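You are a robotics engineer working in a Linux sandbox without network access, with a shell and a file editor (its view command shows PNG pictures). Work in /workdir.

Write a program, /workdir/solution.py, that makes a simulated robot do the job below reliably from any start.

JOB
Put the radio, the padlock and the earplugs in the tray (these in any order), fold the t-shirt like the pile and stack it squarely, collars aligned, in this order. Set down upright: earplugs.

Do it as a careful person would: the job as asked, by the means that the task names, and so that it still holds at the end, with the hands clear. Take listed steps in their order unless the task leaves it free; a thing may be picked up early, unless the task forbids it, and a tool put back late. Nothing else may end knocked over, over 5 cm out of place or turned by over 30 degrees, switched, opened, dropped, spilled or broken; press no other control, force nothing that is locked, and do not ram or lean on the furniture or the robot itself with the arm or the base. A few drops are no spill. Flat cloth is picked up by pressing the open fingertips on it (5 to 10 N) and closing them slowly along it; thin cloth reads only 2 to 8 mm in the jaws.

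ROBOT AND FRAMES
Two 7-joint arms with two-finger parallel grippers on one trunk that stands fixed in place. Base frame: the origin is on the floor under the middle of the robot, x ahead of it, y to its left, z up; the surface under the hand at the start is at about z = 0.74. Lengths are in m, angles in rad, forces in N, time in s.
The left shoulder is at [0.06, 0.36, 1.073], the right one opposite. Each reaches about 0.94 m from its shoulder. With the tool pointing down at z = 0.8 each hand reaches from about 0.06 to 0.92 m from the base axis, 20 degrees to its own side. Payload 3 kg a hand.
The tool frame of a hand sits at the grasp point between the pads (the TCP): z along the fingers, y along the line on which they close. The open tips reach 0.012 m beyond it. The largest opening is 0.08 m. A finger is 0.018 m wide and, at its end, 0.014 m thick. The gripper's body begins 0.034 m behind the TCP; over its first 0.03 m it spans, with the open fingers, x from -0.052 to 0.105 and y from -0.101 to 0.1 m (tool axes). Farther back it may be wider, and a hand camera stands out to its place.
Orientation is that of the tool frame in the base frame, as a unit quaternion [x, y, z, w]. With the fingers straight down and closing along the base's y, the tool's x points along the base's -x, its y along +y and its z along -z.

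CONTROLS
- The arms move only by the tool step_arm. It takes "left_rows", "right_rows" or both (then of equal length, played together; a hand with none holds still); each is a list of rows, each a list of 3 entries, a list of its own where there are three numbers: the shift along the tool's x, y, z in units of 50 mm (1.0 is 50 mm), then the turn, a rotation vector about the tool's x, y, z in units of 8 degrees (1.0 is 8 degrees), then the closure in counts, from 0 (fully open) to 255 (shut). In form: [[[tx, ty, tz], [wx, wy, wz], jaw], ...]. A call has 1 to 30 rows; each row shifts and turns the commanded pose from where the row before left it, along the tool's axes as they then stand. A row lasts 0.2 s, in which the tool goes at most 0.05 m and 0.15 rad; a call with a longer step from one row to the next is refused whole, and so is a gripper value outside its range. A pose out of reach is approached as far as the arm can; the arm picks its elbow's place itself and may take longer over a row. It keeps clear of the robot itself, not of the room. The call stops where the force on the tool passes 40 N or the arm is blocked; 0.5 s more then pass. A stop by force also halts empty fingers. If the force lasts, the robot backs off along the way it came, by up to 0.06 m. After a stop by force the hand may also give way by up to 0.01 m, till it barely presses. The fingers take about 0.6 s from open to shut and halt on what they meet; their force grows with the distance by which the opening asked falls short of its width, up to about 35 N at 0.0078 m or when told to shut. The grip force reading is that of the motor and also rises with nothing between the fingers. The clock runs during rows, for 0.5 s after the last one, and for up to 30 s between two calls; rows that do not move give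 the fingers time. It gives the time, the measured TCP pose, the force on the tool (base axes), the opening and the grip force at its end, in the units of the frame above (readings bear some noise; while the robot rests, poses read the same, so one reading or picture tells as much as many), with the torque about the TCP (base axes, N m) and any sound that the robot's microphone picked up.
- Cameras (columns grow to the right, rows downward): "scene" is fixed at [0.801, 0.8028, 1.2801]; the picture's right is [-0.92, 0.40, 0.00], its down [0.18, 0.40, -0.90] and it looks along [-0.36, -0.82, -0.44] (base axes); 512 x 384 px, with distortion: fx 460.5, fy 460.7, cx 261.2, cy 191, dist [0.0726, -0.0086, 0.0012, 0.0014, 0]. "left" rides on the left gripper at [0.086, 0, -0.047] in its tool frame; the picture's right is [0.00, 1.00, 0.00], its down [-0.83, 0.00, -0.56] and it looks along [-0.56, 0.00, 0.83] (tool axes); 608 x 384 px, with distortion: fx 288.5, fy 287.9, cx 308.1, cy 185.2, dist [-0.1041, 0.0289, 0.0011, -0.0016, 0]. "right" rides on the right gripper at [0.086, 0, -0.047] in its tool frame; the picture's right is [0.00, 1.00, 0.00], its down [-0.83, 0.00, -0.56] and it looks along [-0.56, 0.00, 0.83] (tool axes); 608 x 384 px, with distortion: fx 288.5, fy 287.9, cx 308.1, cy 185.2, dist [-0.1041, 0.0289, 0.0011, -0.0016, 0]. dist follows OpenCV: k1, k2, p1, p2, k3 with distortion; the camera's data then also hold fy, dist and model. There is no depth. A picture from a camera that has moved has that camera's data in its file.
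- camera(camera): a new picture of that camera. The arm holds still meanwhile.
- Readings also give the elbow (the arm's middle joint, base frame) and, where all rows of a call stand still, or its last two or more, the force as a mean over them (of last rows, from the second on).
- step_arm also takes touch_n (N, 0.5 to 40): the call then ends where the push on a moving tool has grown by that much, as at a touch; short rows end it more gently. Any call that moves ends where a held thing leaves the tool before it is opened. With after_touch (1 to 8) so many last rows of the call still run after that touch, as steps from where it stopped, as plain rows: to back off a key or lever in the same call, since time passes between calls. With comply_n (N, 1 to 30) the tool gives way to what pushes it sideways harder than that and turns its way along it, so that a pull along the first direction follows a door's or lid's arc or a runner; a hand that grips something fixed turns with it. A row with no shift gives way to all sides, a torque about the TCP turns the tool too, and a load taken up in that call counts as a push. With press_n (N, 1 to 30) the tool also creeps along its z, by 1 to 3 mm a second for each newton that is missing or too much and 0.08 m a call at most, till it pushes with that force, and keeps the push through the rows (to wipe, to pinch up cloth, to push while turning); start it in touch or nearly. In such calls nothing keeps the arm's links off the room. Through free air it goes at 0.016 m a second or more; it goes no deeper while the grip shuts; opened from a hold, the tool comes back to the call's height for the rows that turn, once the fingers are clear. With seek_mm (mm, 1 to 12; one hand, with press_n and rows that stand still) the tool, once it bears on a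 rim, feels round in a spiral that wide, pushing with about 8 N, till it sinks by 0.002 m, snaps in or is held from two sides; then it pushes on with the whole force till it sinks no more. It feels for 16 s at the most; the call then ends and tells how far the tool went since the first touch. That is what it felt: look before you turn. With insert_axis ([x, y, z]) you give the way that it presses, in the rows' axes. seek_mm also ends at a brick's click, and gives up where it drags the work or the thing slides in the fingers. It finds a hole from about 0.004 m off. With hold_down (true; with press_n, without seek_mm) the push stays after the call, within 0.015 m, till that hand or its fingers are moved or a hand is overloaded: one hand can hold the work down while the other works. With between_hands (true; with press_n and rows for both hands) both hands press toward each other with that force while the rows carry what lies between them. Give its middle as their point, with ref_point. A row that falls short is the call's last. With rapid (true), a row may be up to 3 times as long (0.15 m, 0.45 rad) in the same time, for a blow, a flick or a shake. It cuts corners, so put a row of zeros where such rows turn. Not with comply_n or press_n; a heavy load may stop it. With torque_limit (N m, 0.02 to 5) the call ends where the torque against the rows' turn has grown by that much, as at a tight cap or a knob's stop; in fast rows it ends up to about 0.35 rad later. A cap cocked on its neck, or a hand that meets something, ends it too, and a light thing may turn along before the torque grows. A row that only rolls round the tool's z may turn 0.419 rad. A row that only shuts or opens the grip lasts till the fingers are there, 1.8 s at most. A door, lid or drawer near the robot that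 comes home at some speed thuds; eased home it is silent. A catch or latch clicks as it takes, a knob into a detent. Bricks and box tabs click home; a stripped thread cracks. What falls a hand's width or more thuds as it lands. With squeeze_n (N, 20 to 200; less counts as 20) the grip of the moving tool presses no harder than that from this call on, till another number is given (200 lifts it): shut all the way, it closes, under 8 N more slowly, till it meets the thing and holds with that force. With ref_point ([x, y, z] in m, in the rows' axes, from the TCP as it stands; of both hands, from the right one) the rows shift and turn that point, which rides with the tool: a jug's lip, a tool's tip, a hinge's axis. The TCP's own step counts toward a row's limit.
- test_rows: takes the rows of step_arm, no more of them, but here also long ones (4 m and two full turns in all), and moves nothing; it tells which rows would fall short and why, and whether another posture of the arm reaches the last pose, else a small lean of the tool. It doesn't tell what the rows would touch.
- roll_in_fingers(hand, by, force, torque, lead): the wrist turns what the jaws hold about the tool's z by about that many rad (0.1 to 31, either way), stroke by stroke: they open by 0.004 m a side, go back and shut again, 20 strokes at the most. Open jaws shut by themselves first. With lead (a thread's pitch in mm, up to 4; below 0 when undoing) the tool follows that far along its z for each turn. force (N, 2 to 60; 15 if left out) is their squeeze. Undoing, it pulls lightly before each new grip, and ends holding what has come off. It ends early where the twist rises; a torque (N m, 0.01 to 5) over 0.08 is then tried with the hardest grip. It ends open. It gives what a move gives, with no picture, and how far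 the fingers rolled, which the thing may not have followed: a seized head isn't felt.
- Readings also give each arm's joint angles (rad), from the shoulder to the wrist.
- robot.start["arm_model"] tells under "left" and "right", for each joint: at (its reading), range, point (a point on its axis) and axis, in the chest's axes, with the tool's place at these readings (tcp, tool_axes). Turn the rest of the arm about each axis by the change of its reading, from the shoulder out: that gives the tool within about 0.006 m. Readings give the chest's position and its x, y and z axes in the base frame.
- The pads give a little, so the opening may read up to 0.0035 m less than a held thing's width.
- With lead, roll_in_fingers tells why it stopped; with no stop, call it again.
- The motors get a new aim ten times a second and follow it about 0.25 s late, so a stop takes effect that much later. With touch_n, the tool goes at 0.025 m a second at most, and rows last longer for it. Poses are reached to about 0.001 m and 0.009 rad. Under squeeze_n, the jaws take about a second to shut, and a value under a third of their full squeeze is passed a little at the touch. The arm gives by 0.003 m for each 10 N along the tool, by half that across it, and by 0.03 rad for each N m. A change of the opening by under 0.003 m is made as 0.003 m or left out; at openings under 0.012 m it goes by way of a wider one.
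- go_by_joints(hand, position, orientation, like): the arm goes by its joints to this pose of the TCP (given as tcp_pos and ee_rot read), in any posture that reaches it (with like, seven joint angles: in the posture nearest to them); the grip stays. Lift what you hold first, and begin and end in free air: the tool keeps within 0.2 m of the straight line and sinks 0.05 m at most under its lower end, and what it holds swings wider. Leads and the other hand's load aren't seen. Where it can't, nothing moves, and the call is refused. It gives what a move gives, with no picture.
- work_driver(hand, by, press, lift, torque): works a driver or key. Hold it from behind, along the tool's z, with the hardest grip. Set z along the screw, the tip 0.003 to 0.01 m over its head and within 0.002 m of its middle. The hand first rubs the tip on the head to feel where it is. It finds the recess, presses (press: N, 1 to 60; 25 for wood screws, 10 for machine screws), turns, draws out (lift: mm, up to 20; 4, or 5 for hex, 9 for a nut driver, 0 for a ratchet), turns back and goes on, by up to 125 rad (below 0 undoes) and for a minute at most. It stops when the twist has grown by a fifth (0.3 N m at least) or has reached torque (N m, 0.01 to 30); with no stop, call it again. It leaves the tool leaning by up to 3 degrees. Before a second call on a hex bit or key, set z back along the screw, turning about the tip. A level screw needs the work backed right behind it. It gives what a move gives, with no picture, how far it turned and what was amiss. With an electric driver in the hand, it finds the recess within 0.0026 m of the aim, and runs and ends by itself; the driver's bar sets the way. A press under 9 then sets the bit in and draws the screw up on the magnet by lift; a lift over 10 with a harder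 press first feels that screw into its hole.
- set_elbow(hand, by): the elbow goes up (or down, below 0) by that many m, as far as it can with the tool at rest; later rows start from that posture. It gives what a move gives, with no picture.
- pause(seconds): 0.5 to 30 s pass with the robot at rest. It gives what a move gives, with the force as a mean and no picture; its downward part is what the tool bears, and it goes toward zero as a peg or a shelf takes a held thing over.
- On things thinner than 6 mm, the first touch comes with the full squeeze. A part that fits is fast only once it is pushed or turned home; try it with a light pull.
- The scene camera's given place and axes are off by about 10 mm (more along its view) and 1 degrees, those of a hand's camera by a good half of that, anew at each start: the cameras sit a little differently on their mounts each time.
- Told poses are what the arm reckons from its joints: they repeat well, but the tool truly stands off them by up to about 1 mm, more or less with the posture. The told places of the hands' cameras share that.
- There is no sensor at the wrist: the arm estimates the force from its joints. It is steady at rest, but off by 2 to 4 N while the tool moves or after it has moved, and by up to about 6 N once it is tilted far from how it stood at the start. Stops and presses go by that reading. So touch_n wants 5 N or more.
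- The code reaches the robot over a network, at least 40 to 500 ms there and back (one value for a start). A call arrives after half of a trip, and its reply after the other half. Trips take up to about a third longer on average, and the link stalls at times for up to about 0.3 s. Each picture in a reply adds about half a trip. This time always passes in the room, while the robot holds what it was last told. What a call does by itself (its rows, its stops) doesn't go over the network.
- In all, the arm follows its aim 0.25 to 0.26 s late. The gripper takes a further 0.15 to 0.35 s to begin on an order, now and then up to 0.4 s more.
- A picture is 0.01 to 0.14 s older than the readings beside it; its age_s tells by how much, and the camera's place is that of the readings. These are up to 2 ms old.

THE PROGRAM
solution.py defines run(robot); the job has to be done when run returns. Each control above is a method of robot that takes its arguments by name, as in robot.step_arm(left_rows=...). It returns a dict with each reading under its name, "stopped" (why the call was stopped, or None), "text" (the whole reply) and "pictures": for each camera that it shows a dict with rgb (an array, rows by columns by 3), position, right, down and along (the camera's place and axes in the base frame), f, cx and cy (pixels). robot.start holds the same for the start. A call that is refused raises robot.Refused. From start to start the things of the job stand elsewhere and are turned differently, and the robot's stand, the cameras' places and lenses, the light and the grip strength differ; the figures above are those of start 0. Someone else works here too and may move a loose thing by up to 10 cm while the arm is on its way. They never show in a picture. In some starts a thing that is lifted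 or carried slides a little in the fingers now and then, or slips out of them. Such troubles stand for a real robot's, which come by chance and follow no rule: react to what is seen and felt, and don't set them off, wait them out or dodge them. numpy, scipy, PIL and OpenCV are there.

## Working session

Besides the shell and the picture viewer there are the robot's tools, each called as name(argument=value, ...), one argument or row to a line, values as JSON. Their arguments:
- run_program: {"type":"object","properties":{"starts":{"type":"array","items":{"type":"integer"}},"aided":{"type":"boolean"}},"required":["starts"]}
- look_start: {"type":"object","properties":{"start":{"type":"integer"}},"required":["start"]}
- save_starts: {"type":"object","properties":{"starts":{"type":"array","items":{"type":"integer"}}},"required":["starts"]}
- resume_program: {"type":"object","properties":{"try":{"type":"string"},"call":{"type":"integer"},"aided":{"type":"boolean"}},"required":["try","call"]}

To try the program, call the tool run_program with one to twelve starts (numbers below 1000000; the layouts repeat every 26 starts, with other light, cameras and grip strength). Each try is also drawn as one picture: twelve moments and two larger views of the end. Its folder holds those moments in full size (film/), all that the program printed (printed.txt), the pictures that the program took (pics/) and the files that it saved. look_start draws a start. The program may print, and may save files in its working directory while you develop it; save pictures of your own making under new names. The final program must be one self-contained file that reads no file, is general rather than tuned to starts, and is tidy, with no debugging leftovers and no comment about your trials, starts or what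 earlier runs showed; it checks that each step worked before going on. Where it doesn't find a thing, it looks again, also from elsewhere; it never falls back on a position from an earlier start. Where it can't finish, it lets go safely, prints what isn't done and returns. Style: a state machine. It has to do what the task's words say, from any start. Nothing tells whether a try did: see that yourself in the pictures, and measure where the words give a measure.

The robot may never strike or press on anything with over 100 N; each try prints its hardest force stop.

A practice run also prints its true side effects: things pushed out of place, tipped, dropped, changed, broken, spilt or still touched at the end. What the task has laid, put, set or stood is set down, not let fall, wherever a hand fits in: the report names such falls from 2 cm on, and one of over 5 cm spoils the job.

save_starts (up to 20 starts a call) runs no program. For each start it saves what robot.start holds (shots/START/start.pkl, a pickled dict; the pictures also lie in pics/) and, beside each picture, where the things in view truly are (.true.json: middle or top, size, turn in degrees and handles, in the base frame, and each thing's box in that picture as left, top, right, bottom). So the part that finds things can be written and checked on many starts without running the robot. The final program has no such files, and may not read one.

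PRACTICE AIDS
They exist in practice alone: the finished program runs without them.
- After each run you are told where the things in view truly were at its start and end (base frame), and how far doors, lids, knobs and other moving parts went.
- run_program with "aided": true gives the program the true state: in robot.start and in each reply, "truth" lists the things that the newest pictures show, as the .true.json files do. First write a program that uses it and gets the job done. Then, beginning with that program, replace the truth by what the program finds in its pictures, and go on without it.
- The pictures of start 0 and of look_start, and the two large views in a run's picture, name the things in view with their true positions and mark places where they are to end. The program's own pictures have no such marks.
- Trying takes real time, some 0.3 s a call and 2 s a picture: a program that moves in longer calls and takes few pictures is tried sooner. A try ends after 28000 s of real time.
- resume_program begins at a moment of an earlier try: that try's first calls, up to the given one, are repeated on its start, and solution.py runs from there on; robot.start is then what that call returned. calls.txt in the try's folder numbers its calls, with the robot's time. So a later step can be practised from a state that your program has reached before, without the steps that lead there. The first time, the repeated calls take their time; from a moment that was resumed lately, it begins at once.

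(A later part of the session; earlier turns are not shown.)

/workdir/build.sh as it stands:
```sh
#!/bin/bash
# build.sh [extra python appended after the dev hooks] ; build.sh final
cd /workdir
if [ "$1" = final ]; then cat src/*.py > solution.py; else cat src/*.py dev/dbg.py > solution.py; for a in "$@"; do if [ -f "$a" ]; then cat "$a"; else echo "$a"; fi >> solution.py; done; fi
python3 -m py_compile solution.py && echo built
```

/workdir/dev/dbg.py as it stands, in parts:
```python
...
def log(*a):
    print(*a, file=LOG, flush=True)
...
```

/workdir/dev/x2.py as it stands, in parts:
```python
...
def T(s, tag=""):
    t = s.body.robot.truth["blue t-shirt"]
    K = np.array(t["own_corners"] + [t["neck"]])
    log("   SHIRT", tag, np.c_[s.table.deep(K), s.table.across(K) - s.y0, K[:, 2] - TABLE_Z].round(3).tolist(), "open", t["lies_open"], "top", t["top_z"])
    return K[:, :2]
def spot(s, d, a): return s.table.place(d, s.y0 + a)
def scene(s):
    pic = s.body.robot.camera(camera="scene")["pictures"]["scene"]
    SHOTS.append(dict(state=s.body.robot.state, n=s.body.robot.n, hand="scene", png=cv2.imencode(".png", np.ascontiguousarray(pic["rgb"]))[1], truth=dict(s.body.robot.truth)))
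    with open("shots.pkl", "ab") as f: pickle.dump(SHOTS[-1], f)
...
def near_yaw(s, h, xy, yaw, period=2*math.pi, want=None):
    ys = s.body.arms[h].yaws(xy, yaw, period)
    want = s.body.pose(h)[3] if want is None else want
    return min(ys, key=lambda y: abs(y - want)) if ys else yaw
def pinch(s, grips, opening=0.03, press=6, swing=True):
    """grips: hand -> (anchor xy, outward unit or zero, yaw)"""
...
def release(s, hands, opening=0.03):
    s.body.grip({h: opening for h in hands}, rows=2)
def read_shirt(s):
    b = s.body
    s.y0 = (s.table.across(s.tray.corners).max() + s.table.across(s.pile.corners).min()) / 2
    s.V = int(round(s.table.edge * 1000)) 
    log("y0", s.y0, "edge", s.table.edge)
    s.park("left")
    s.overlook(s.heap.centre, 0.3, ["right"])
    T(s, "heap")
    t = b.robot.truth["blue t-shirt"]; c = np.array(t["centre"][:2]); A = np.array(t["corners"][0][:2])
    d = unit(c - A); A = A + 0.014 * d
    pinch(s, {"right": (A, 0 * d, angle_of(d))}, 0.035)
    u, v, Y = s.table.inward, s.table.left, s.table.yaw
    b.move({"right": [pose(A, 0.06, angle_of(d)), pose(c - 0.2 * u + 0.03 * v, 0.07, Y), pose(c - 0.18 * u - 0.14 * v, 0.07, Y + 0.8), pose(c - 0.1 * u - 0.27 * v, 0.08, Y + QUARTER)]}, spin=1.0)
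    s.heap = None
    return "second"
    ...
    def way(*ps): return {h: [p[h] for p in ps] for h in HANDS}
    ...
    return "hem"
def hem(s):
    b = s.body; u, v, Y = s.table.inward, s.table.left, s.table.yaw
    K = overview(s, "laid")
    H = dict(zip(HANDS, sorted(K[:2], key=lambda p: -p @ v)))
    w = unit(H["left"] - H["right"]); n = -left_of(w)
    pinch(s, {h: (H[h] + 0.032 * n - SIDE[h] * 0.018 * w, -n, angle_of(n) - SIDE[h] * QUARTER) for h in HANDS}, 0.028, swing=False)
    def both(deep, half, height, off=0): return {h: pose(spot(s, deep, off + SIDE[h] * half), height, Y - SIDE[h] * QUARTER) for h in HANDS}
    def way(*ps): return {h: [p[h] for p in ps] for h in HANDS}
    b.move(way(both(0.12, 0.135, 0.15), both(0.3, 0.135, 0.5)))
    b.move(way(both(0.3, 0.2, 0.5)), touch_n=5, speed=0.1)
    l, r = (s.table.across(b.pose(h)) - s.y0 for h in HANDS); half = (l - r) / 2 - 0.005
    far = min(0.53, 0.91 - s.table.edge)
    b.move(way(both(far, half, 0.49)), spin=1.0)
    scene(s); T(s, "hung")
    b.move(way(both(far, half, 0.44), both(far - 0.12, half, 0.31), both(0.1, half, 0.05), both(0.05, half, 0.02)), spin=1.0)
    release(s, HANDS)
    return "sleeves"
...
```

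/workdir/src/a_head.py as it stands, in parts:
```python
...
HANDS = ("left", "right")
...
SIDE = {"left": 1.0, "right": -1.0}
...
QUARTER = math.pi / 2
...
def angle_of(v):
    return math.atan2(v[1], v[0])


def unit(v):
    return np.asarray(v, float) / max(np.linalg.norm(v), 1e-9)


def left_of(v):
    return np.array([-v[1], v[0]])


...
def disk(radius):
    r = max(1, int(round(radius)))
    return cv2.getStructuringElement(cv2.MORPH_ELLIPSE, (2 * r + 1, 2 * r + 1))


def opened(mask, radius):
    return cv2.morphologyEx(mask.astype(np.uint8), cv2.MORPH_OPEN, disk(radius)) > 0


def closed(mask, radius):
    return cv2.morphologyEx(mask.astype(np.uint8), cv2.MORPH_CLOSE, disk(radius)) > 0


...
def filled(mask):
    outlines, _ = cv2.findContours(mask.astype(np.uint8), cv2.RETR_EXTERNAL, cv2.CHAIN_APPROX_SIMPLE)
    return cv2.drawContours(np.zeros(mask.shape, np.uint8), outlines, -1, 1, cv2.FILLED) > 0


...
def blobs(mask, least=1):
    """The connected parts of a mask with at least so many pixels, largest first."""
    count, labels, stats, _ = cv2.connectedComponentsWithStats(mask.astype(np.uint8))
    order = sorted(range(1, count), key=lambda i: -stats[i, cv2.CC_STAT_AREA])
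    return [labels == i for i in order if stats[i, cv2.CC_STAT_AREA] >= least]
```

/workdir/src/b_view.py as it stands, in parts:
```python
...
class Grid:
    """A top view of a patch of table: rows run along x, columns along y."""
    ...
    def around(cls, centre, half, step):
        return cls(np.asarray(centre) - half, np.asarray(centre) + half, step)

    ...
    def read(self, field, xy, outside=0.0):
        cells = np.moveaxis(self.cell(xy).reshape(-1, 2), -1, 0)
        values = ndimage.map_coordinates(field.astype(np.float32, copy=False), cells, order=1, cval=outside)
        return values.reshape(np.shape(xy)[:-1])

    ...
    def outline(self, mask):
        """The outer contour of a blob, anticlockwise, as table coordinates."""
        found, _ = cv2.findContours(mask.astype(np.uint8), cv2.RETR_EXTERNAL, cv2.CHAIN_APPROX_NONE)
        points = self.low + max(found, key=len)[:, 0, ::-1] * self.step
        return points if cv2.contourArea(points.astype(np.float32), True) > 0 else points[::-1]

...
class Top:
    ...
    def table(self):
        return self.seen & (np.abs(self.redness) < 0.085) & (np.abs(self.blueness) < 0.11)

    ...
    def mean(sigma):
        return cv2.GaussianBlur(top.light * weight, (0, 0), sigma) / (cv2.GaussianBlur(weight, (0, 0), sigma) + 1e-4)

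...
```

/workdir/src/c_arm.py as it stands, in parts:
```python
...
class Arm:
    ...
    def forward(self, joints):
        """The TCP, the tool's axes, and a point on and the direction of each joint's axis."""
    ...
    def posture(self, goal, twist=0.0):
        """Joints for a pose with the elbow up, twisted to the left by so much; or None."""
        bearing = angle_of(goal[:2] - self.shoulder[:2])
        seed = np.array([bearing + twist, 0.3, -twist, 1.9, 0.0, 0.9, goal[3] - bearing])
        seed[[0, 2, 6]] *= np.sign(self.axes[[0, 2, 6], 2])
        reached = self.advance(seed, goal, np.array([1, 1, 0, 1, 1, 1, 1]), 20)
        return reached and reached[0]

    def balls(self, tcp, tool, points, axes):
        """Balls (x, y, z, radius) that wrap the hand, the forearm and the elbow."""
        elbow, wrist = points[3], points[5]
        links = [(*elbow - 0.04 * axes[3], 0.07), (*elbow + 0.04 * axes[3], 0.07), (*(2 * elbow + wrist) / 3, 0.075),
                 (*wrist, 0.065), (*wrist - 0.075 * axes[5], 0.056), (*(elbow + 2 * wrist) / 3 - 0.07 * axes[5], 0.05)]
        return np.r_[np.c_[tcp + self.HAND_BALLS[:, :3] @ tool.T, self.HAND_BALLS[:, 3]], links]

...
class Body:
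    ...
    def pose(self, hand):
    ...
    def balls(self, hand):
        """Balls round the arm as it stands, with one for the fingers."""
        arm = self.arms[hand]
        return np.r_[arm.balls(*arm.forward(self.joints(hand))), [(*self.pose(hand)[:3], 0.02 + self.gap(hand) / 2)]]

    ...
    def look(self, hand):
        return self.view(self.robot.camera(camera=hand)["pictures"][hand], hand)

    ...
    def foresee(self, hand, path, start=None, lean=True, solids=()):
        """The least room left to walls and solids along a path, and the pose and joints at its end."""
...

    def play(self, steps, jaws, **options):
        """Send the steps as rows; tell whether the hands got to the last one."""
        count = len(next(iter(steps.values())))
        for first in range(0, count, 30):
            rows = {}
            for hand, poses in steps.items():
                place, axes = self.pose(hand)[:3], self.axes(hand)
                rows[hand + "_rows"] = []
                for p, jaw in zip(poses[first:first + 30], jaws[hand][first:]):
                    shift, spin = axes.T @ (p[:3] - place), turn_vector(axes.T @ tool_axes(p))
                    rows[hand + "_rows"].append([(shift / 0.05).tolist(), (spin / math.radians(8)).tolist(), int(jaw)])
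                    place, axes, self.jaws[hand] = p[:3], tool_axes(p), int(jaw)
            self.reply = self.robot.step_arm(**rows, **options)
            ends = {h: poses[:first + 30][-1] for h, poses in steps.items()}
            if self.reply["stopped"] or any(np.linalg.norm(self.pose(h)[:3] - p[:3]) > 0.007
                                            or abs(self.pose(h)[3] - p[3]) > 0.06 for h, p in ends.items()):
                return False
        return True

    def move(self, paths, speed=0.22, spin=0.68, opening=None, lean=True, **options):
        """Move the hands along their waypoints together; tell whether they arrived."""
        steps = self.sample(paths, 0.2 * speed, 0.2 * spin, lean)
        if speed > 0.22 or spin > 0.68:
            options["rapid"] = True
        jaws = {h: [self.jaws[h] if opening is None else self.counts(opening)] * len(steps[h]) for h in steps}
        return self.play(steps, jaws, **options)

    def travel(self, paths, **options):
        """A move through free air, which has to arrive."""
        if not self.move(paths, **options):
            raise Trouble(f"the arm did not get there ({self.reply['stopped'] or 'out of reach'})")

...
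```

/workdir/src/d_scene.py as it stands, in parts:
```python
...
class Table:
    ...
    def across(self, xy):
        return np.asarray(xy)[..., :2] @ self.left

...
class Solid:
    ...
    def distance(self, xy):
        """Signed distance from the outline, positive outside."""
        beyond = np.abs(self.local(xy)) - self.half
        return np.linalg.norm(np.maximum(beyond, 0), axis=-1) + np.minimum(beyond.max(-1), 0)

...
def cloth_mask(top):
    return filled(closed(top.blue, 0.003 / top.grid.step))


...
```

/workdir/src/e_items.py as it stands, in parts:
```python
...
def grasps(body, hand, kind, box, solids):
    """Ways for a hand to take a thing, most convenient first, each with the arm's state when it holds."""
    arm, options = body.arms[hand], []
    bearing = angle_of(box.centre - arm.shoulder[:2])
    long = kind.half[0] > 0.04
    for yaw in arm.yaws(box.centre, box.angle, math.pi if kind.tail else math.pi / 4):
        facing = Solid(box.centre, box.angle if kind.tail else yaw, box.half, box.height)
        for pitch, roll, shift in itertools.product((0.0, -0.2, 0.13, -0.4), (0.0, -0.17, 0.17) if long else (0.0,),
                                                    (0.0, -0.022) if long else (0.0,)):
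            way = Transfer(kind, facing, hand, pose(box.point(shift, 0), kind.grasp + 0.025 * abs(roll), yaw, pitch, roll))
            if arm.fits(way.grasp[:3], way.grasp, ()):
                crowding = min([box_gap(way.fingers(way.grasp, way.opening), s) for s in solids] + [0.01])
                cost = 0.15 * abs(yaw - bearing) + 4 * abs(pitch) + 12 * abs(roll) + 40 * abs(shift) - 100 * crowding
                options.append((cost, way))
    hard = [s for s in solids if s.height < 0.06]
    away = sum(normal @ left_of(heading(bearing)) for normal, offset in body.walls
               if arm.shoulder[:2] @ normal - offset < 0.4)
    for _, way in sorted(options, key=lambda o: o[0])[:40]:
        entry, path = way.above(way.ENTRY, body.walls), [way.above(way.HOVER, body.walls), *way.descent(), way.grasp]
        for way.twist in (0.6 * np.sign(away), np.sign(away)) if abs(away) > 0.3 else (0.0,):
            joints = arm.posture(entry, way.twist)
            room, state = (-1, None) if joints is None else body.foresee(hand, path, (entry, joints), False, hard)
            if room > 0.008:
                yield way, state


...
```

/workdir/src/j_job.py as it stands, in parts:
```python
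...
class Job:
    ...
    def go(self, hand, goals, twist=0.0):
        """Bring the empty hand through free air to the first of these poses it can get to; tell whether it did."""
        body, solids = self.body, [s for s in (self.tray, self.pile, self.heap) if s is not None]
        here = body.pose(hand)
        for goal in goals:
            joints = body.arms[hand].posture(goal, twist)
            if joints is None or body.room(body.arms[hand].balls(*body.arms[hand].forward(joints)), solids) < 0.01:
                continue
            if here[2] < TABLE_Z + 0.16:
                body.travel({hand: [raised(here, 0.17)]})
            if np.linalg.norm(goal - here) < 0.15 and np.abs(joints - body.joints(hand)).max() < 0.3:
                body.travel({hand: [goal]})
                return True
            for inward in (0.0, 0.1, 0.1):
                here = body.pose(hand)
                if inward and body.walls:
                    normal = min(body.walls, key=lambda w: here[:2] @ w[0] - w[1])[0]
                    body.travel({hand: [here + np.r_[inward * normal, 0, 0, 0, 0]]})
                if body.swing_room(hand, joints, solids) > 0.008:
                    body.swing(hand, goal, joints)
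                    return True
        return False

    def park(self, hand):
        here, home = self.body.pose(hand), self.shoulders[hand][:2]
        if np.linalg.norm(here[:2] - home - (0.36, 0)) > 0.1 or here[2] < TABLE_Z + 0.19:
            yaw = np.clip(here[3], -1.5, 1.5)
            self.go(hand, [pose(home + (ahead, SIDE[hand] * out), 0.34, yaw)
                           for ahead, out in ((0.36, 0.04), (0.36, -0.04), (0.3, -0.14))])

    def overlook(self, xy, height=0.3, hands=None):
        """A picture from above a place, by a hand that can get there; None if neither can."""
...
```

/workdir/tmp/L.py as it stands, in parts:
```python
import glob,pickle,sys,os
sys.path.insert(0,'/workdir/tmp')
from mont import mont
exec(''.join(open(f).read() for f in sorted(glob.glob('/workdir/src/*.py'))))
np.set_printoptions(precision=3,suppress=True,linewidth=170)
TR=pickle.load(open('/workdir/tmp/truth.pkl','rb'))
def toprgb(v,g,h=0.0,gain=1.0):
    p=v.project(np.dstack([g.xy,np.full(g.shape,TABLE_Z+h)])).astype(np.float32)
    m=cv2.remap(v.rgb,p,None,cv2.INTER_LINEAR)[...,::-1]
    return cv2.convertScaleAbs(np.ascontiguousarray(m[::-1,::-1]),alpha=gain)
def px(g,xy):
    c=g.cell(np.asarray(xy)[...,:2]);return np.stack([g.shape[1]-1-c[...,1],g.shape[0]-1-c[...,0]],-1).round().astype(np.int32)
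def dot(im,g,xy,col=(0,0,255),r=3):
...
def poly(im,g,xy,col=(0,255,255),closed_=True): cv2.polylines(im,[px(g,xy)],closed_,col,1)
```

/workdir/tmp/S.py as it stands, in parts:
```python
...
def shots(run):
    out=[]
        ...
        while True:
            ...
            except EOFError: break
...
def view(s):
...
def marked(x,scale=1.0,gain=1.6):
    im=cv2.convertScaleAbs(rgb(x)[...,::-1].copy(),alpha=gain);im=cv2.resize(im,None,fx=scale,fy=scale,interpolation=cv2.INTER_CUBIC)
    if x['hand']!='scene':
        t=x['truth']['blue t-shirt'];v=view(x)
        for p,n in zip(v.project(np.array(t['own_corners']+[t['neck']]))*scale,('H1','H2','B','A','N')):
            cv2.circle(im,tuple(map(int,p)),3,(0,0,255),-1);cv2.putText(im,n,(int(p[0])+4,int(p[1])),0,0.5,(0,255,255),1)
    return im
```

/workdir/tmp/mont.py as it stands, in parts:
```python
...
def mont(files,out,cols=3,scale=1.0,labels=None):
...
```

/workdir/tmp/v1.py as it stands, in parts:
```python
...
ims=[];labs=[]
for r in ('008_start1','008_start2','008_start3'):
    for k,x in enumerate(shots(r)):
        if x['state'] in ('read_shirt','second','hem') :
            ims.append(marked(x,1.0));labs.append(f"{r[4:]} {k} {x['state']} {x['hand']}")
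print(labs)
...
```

View /workdir/tmp/a.png

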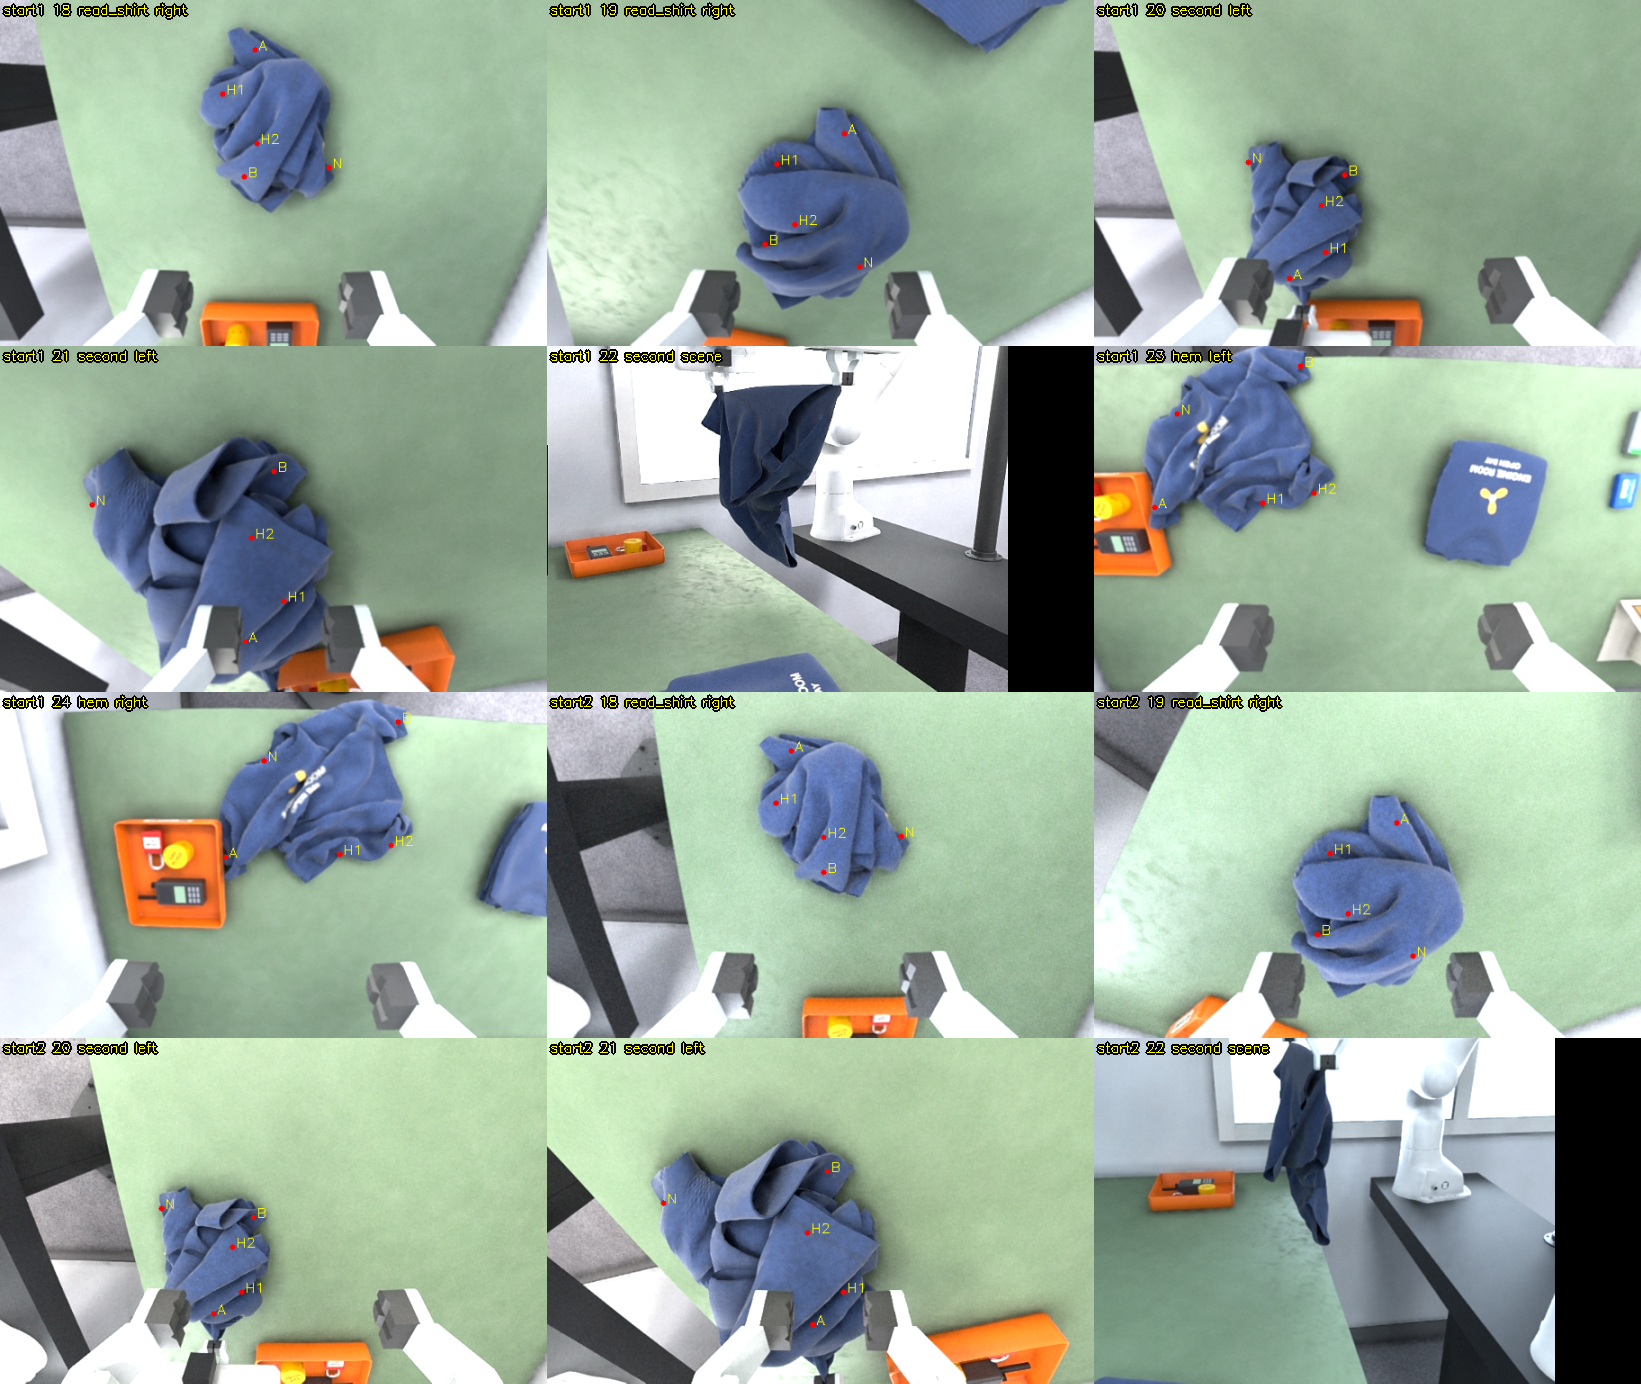

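```bash
cd /workdir && export PYTHONPATH=$PYTHONPATH:tmp && python3 - <<'E'
import re
p='src/e_items.py';s=open(p).read()
s=s.replace("""            joints = arm.posture(entry, way.twist)
            room, state = (-1, None) if joints is None else body.foresee(hand, path, (entry, joints), False, hard)
            if room > 0.008:
                yield way, state
""","""            joints = body.posture(hand, entry, way.twist, solids)
            room, state = (-1, None) if joints is None else body.foresee(hand, path, (entry, joints), False, hard)
            if room > 0.008:
                yield way, state
""")
open(p,'w').write(s)
p='src/c_arm.py';s=open(p).read()
s=s.replace("""    def play(self, steps, jaws, **options):""","""    def posture(self, hand, goal, twist, solids):
        \"\"\"Joints for a pose in which the arm is clear of walls and solids; or None.\"\"\"
        arm = self.arms[hand]
        joints = arm.posture(goal, twist)
        return None if joints is None or self.room(arm.balls(*arm.forward(joints)), solids) < 0.01 else joints

    def play(self, steps, jaws, **options):""")
open(p,'w').write(s)
p='src/j_job.py';s=open(p).read()
s=s.replace("""            joints = body.arms[hand].posture(goal, twist)
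            if joints is None or body.room(body.arms[hand].balls(*body.arms[hand].forward(joints)), solids) < 0.01:
                continue
""","""            joints = body.posture(hand, goal, twist, solids)
            if joints is None:
                continue
""")
open(p,'w').write(s)
E
cat tmp/fake.py | head -60; python3 tmp/fake.py 12 17 22 3 16 25 2>&1 | tail -30
```

```text
# kinematic dry run of the item planner on true layouts
from L import *
import time
for n in range(26):
    st=pickle.load(open(f'shots/{n}/start.pkl','rb'));T=TR[n]
    class R: start=st;Refused=KeyError
    J=Job(R);b=J.body
    ty=math.radians(45 if n==21 else 0);u=heading(ty);l=left_of(u)
    tc=np.array(T['tray']['centre'][:2])
    tb=object.__new__(Table);tb.inward=u;tb.left=l;tb.edge=(tc@u-0.3) if n!=15 else 0.44;J.table=tb
    b.walls=[(l,tc@l-0.187),(-u,-tb.edge-0.8)]
    S=lambda t,h,off=0:Solid(np.array(t['centre'][:2])-off*heading(math.radians(t.get('yaw',-90)+90)),math.radians(t.get('yaw',-90)+90),h,t.get('size',[0,0,0.04])[2])
    J.tray=S(T['tray'],(0.108,0.1));J.pile=S(T['pile_top'],(0.11,0.1)) if 'pile_top' in T else None
    if J.pile: J.pile.height=0.042
    J.heap=Solid(T['blue t-shirt']['centre'][:2],-1.0+ty,(0.118,0.083),0.09)
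    J.items={k.name:S(T[k.name],k.half,k.tail/2) for k in ITEMS}
    s=str(n)
    def setp(h,p,q):
        b.reply=dict(b.reply);b.reply[h+'_tcp_pos']=p[:3];b.reply[h+'_ee_rot']=Rotation.from_matrix(tool_axes(p)).as_quat();b.reply[h+'_joint angles']=q
    for k in ITEMS:
        for rep in range(2):
            t0=time.time();w=J.plan(k)
            if w is None: s+=f' | {k.name} NONE';break
            s+=f' | {k.name[:3]} {w.hand[0]} y{w.grasp[3]:.1f} p{w.grasp[4]:.1f},{w.grasp[5]:.1f} t{w.twist} ->{np.round(J.tray.local(k.whole(w.goal).centre),3) if w.floor else np.round(w.goal.centre,2)} y{w.landing()[3]:.1f} {time.time()-t0:.1f}s'
            _,(p,q)=b.foresee(w.hand,[w.grasp]+w.carry(J.solids(k))+[w.landing(),raised(w.landing(),0.12)],(w.above(0.18,b.walls),b.arms[w.hand].posture(w.above(0.18,b.walls),w.twist)),lean=False)
            b.reply=dict(b.reply);b.reply[w.hand+'_tcp_pos']=p[:3];b.reply[w.hand+'_ee_rot']=Rotation.from_matrix(tool_axes(p)).as_quat();b.reply[w.hand+'_joint angles']=q
            s+=' e%.2f'%(b.arms[w.hand].forward(q)[2][3][1]);J.items[k.name]=w.goal
            if w.floor: J.stowed.add(k.name);break
    print(s)
0 | rad r y1.3 p0.0,0.0 t0.6 ->[ 0.035 -0.01 ] y1.6 0.1s e-0.33 | pad r y1.2 p0.0,0.0 t0.6 ->[-0.048 -0.035] y3.1 0.1s e-0.37 | ear r y4.2 p-0.2,0.0 t0.6 ->[-0.045  0.015] y1.6 0.1s e-0.16
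1 | rad r y-1.4 p0.0,0.0 t0.6 ->[ 0.035 -0.01 ] y-1.6 0.1s e-0.31 | pad r y0.5 p0.0,0.0 t0.6 ->[-0.048 -0.035] y0.0 0.0s e-0.31 | ear r y0.9 p0.0,0.0 t0.6 ->[-0.045  0.015] y1.6 0.1s e-0.31
2 | rad r y0.3 p0.0,0.0 t0.6 ->[ 0.02 -0.03] y-0.0 0.1s e-0.30 | pad r y-0.0 p0.0,0.0 t0.6 ->[0.045 0.044] y-1.6 0.0s e-0.23 | ear r y1.2 p0.0,0.0 t0.6 ->[-0.035  0.055] y1.6 0.1s e-0.25
3 | rad r y-1.4 p0.0,0.0 t0.6 ->[ 0.035 -0.01 ] y-1.6 0.1s e-0.30 | pad r y0.9 p0.0,0.0 t0.6 ->[-0.049 -0.035] y3.1 0.0s e-0.35 | ear l y0.2 p0.0,0.0 t0.0 ->[0.41 0.23] y0.2 0.0s e0.34 | ear r y1.0 p0.0,0.0 t0.6 ->[-0.045  0.015] y1.6 0.1s e-0.28
4 | rad r y1.2 p0.0,0.0 t0.6 ->[ 0.035 -0.01 ] y1.6 0.1s e-0.32 | pad r y1.0 p0.0,0.0 t0.6 ->[-0.048 -0.035] y0.0 0.1s e-0.27 | ear l y1.0 p0.0,0.0 t0.0 ->[0.51 0.14] y1.0 0.1s e0.30 | ear r y1.0 p0.0,0.0 t0.6 ->[-0.045  0.015] y1.6 0.1s e-0.29
5 | rad r y1.7 p0.0,0.0 t0.6 ->[ 0.035 -0.01 ] y1.6 0.1s e-0.27 | pad r y-0.7 p0.0,0.0 t0.6 ->[-0.046 -0.035] y0.0 0.1s e-0.31 | ear r y1.6 p0.0,0.0 t0.6 ->[-0.045  0.015] y1.6 0.1s e-0.24
6 | rad r y-0.9 p0.0,0.0 t0.6 ->[ 0.035 -0.01 ] y-1.6 0.1s e-0.26 | pad r y-0.6 p0.0,0.0 t0.6 ->[-0.048 -0.035] y0.0 0.1s e-0.29 | ear r y0.9 p0.0,0.0 t0.6 ->[-0.045  0.015] y1.6 0.1s e-0.26
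7 | rad r y1.8 p0.0,0.0 t0.6 ->[ 0.035 -0.01 ] y1.6 0.0s e-0.27 | pad r y0.4 p0.0,0.0 t0.6 ->[-0.048 -0.035] y-0.0 0.0s e-0.29 | ear r y1.0 p0.1,0.0 t0.6 ->[-0.045  0.015] y1.6 0.1s e-0.27
8 | rad r y-0.5 p0.0,0.0 t0.6 ->[ 0.02 -0.03] y0.0 0.1s e-0.34 | pad r y-0.6 p0.0,0.0 t0.6 ->[0.045 0.044] y1.6 0.0s e-0.37 | ear r y1.0 p0.0,0.0 t0.6 ->[-0.035  0.055] y1.6 0.1s e-0.28
9 | rad r y-1.6 p0.0,0.0 t0.0 ->[ 0.035 -0.01 ] y-1.6 0.1s e-0.47 | pad r y0.8 p0.0,0.0 t0.0 ->[-0.046 -0.035] y0.0 0.0s e-0.45 | ear r y1.6 p0.0,0.0 t0.0 ->[-0.045  0.015] y1.6 0.1s e-0.43
10 | rad r y-0.3 p0.0,0.0 t0.6 ->[ 0.02 -0.03] y0.0 0.1s e-0.29 | pad r y2.2 p0.0,0.0 t0.6 ->[0.045 0.044] y-1.6 0.1s e-0.17 | ear r y1.1 p0.0,0.0 t0.6 ->[-0.035  0.055] y1.6 0.1s e-0.24
11 | rad r y1.0 p0.0,0.0 t0.6 ->[ 0.035 -0.01 ] y1.6 0.0s e-0.29 | pad r y0.5 p0.0,0.0 t0.6 ->[-0.046 -0.035] y0.0 0.0s e-0.27 | ear l y-0.4 p0.0,0.0 t0.0 ->[0.46 0.2 ] y-0.4 0.0s e0.32 | ear r y1.2 p0.0,0.0 t0.6 ->[-0.045  0.015] y1.6 0.1s e-0.26
12 | rad r y1.0 p-0.2,0.0 t0.6 ->[ 0.035 -0.01 ] y1.6 0.0s e-0.30 | pad r y0.5 p0.0,0.0 t0.6 ->[-0.047 -0.035] y0.0 0.0s e-0.32 | ear r y0.8 p0.0,0.0 t0.6 ->[-0.045  0.015] y-1.6 0.1s e-0.25
13 | rad r y-1.4 p0.1,0.0 t0.6 ->[ 0.035 -0.01 ] y-1.6 0.1s e-0.28 | pad r y1.4 p0.0,0.0 t0.6 ->[-0.048 -0.035] y3.1 0.0s e-0.33 | ear r y0.4 p0.0,0.0 t0.6 ->[-0.045  0.015] y-1.6 0.1s e-0.19
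14 | rad r y0.5 p0.0,0.0 t0.6 ->[ 0.02 -0.03] y0.0 0.0s e-0.28 | pad r y-0.7 p0.0,0.0 t0.6 ->[0.045 0.044] y1.6 0.0s e-0.33 | ear r y0.6 p0.0,0.0 t0.6 ->[-0.035  0.055] y-1.6 0.1s e-0.17
15 | rad r y-0.5 p0.0,0.0 t0.6 ->[0.02 0.03] y-1.2 0.1s e-0.26 | pad r y-0.3 p0.0,0.0 t0.6 ->[ 0.035 -0.044] y0.3 0.1s e-0.31 | ear r y1.3 p0.0,0.0 t0.6 ->[-0.07 -0.03] y1.9 0.1s e-0.26
16 | rad r y0.3 p0.0,0.0 t0.6 ->[ 0.02 -0.03] y0.0 0.1s e-0.29 | pad r y0.6 p0.0,0.0 t0.6 ->[0.045 0.044] y-1.6 0.1s e-0.21 | ear r y0.6 p0.0,0.0 t0.6 ->[-0.035  0.055] y-1.6 0.1s e-0.20
17 | rad r y0.2 p0.0,0.0 t0.6 ->[ 0.02 -0.03] y0.0 0.1s e-0.30 | pad r y-1.1 p-0.2,0.0 t0.6 ->[0.045 0.044] y1.6 0.1s e-0.27 | ear r y4.3 p-0.4,0.0 t0.6 ->[-0.035  0.055] y1.6 0.1s e-0.08
18 | rad r y0.6 p0.0,0.0 t0.6 ->[ 0.03 -0.01] y1.6 0.1s e-0.38 | pad r y-0.6 p0.0,0.0 t0.6 ->[-0.048 -0.035] y0.0 0.1s e-0.37 | ear r y-0.6 p0.0,0.0 t0.6 ->[-0.07  0.04] y0.0 0.1s e-0.32
19 | rad r y-1.4 p0.0,0.0 t0.6 ->[ 0.035 -0.01 ] y-1.6 0.1s e-0.31 | pad r y1.1 p0.0,0.0 t0.6 ->[-0.048 -0.035] y0.0 0.1s e-0.25 | ear l y0.3 p0.0,0.0 t0.0 ->[0.56 0.1 ] y0.3 0.1s e0.28 | ear r y0.3 p0.0,0.0 t0.6 ->[-0.045  0.015] y-1.6 0.1s e-0.21
20 | rad r y-0.6 p0.0,0.0 t0.6 ->[ 0.02 -0.03] y0.0 0.1s e-0.35 | pad r y-0.9 p0.0,0.0 t0.6 ->[0.045 0.044] y1.6 0.1s e-0.37 | ear r y1.1 p0.0,0.0 t0.6 ->[-0.035  0.055] y1.6 0.1s e-0.28
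21 | rad l y-0.6 p0.0,0.0 t0.0 ->[-0.025  0.035] y0.8 0.1s e0.28 | padlock NONE | earplugs NONE
22 | rad r y-0.3 p-0.4,-0.2 t0.6 ->[ 0.02 -0.03] y0.0 0.3s e-0.30 | pad r y-0.6 p0.0,0.0 t0.6 ->[0.045 0.044] y1.6 0.1s e-0.33 | ear r y1.1 p0.1,0.0 t0.6 ->[-0.035  0.055] y1.6 0.1s e-0.26
23 | rad r y-1.7 p0.0,0.0 t0.6 ->[ 0.035 -0.01 ] y-1.6 0.1s e-0.35 | pad r y-0.5 p0.0,0.0 t0.6 ->[-0.048 -0.035] y0.0 0.1s e-0.36 | ear r y0.7 p0.0,0.0 t0.6 ->[-0.045  0.015] y-1.6 0.1s e-0.26
24 | rad r y0.7 p0.0,0.0 t0.6 ->[ 0.02 -0.03] y0.0 0.1s e-0.31 | pad r y-0.3 p0.0,0.0 t0.6 ->[0.045 0.044] y-1.6 0.1s e-0.26 | ear r y3.6 p-0.4,0.0 t0.6 ->[-0.035  0.055] y1.6 0.1s e-0.15
25 | radio NONE | pad r y1.5 p0.0,0.0 t0.6 ->[ 0.047 -0.035] y0.0 0.1s e-0.31 | ear r y1.0 p0.0,0.0 t0.6 ->[0.035 0.055] y1.6 0.1s e-0.32
```

```bash
cd /workdir && export PYTHONPATH=$PYTHONPATH:tmp && cat > tmp/v2.py <<'E'
from S import *
def tips(grid, mask, radius=0.022):
    o = grid.outline(mask)
    k = disk(radius/grid.step).astype(np.float32); k/=k.sum()
    cover = cv2.filter2D(mask.astype(np.float32), -1, k)
    c = grid.read(cover, o)
    n=int(0.03/grid.step)
    mins = ndimage.minimum_filter1d(c, 2*n+1, mode='wrap')
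    out=[]
    for i in np.where((c==mins)&(c<0.42))[0]:
        near = mask & (np.linalg.norm(grid.xy-o[i],axis=-1)<radius)
        out.append((c[i],o[i],unit(grid.xy[near].mean(0)-o[i])))
    return out
ims=[];labs=[]
for r in ('008_start1','008_start2','008_start3','008_start9'):
    for k,x in enumerate(shots(r)):
        if x['state'] in ('read_shirt','second') and x['hand']!='scene':
            v=view(x);t=x['truth']['blue t-shirt'];g=Grid.around(np.array(t['centre'][:2]),0.2,0.001)
            top=v.top(g,0.006);m=blobs(opened(cloth_mask(top),2))[0]
            im=toprgb(v,g,0.006,1.5)
            for c,p,d in tips(g,m):
                dot(im,g,p,(0,0,255));cv2.putText(im,f"{c:.2f}",tuple(map(int,px(g,p))),0,0.5,(0,0,0),1);poly(im,g,np.array([p,p+0.02*d]),(0,255,255),False)
            dot(im,g,np.array(t['own_corners']),(0,255,0),2)
            ims.append(im);labs.append(f"{r[4:]} {k} {x['state']} {x['hand']}")
mont(ims,'tmp/a.png',4,1.0,labs)
E
python3 tmp/v2.py
```

```text
Traceback (most recent call last):
  File "/workdir/tmp/v2.py", line 19, in <module>
    top=v.top(g,0.006);m=blobs(opened(cloth_mask(top),2))[0]
                         ~~~~~~~~~~~~~~~~~~~~~~~~~~~~~~~~^^^
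IndexError: list index out of range
```

```bash
cd /workdir && export PYTHONPATH=$PYTHONPATH:tmp && sed -i 's/m=blobs(opened(cloth_mask(top),2))\[0\]/m=blobs(opened(cloth_mask(top),2))\n            if not m: continue\n            m=m[0]/' tmp/v2.py && python3 tmp/v2.py && echo ok
```

```text
ok
```

View /workdir/tmp/a.png

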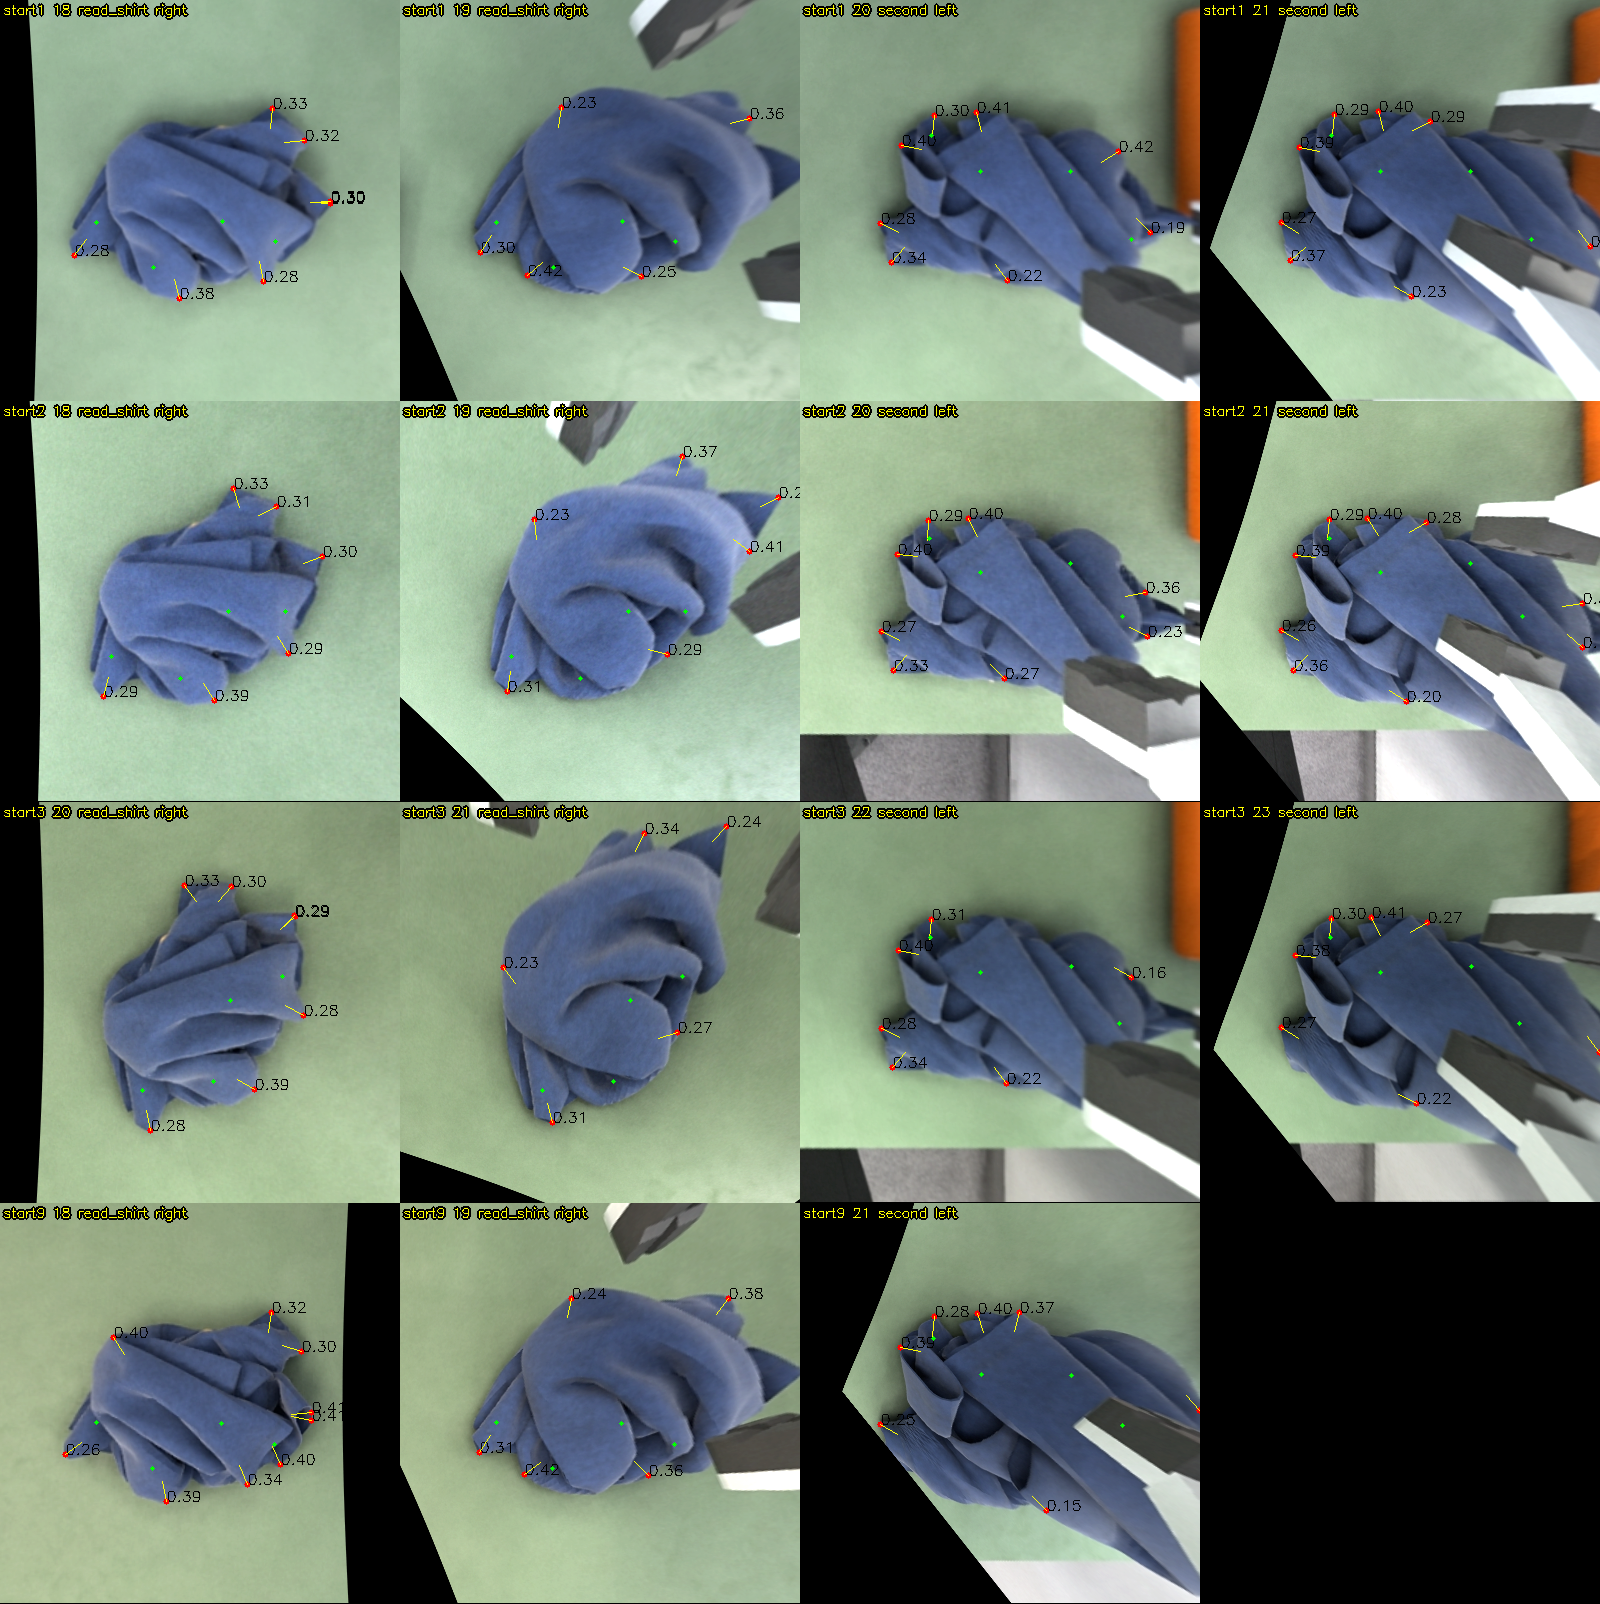

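```bash
cd /workdir && export PYTHONPATH=$PYTHONPATH:tmp && cp dev/x2.py dev/x3.py && python3 - <<'E'
p='dev/x3.py';s=open(p).read()
a=s.index("def read_shirt(s):");b=s.index("def hem(s):")
s=s[:a]+'''def tips(grid, mask, seen, radius=0.022):
    o = grid.outline(mask)
    k = disk(radius/grid.step).astype(np.float32); k/=k.sum()
    cover = cv2.filter2D((mask | ~seen).astype(np.float32), -1, k)
    c = grid.read(cover, o)
    mins = ndimage.minimum_filter1d(c, 2*int(0.03/grid.step)+1, mode='wrap')
    out=[]
    for i in np.where((c==mins)&(c<0.35))[0]:
        near = mask & (np.linalg.norm(grid.xy-o[i],axis=-1)<radius)
        out.append((o[i],unit(grid.xy[near].mean(0)-o[i])))
    return out
def find_tip(s, view, near, way):
    g = Grid.around(near, 0.25, 0.001); top = view.top(g, 0.006)
    m = blobs(opened(filled(closed(top.seen & (top.blueness - top.redness > 0.14) & (top.blueness > 0.2), 3)), 2) & (s.pile.distance(g.xy) > 0.02))[0]
    p, d = max(tips(g, m, top.seen), key=lambda t: t[0] @ way)
    log("tip", p, d)
    return p, d, g.xy[m].mean(0)
def read_shirt(s):
    b = s.body
    s.y0 = (s.table.across(s.tray.corners).max() + s.table.across(s.pile.corners).min()) / 2
    s.strip = s.table.across(s.pile.corners).min() - s.table.across(s.tray.corners).max()
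    u, v, Y = s.table.inward, s.table.left, s.table.yaw
    log("y0", s.y0, "edge", s.table.edge, "strip", s.strip)
    s.park("left")
    view = s.overlook(s.heap.centre, 0.3, ["right"])
    T(s, "heap")
    A, d, c = find_tip(s, view, s.heap.centre, v - 0.5 * u); A = A + 0.016 * d
    pinch(s, {"right": (A, 0 * d, angle_of(d))}, 0.035)
    b.move({"right": [pose(A, 0.06, angle_of(d)), pose(c - 0.2 * u + 0.03 * v, 0.07, Y), pose(c - 0.18 * u - 0.14 * v, 0.07, Y + 0.8), pose(c - 0.1 * u - 0.27 * v, 0.08, Y + QUARTER)]}, spin=1.0)
    s.heap = None
    return "second"
def second(s):
    b = s.body; u, v, Y = s.table.inward, s.table.left, s.table.yaw
    here = b.pose("right")[:2]
    b.travel({"left": [pose(here + 0.12 * u + 0.27 * v, 0.22, Y - QUARTER, -0.15)]}, speed=0.4, spin=1.5)
    B, d, c = find_tip(s, b.look("left"), here + 0.1 * u + 0.15 * v, u + 0.7 * v)
    K = T(s, "towed")
    pinch(s, {"left": (B + 0.010 * d, 0 * d, near_yaw(s, "left", B, angle_of(d), math.pi, Y - QUARTER))}, 0.03, swing=False)
    def both(deep, half, height, off=0): return {h: pose(spot(s, deep, off + SIDE[h] * half), height, Y - SIDE[h] * QUARTER) for h in HANDS}
    def way(*ps): return {h: [p[h] for p in ps] for h in HANDS}
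    b.move(way(both(0.14, 0.17, 0.25), both(0.05, 0.225, 0.43)), spin=1.0)
    b.move(way(both(0.05, 0.33, 0.43)), touch_n=5, speed=0.1)
    l, r = (s.table.across(b.pose(h)) - s.y0 for h in HANDS); half = (l - r) / 2 - 0.008
    log("span", l - r)
    scene(s); T(s, "taut")
    b.move(way(both(0.05, half, 0.32), both(0.12, half, 0.22), both(0.37, min(half, s.strip / 2 - 0.03), 0.05)))
    release(s, HANDS)
    return "hem"
'''+s[b:]
s=s.replace("""    w = unit(H["left"] - H["right"]); n = -left_of(w)
    pinch""","""    w = unit(H["left"] - H["right"]); n = -left_of(w)
    if (H["left"] - H["right"]) @ v < 0.2: return "finish"
    pinch""")
open(p,'w').write(s)
E
./build.sh dev/x3.py
```

```text
built
```

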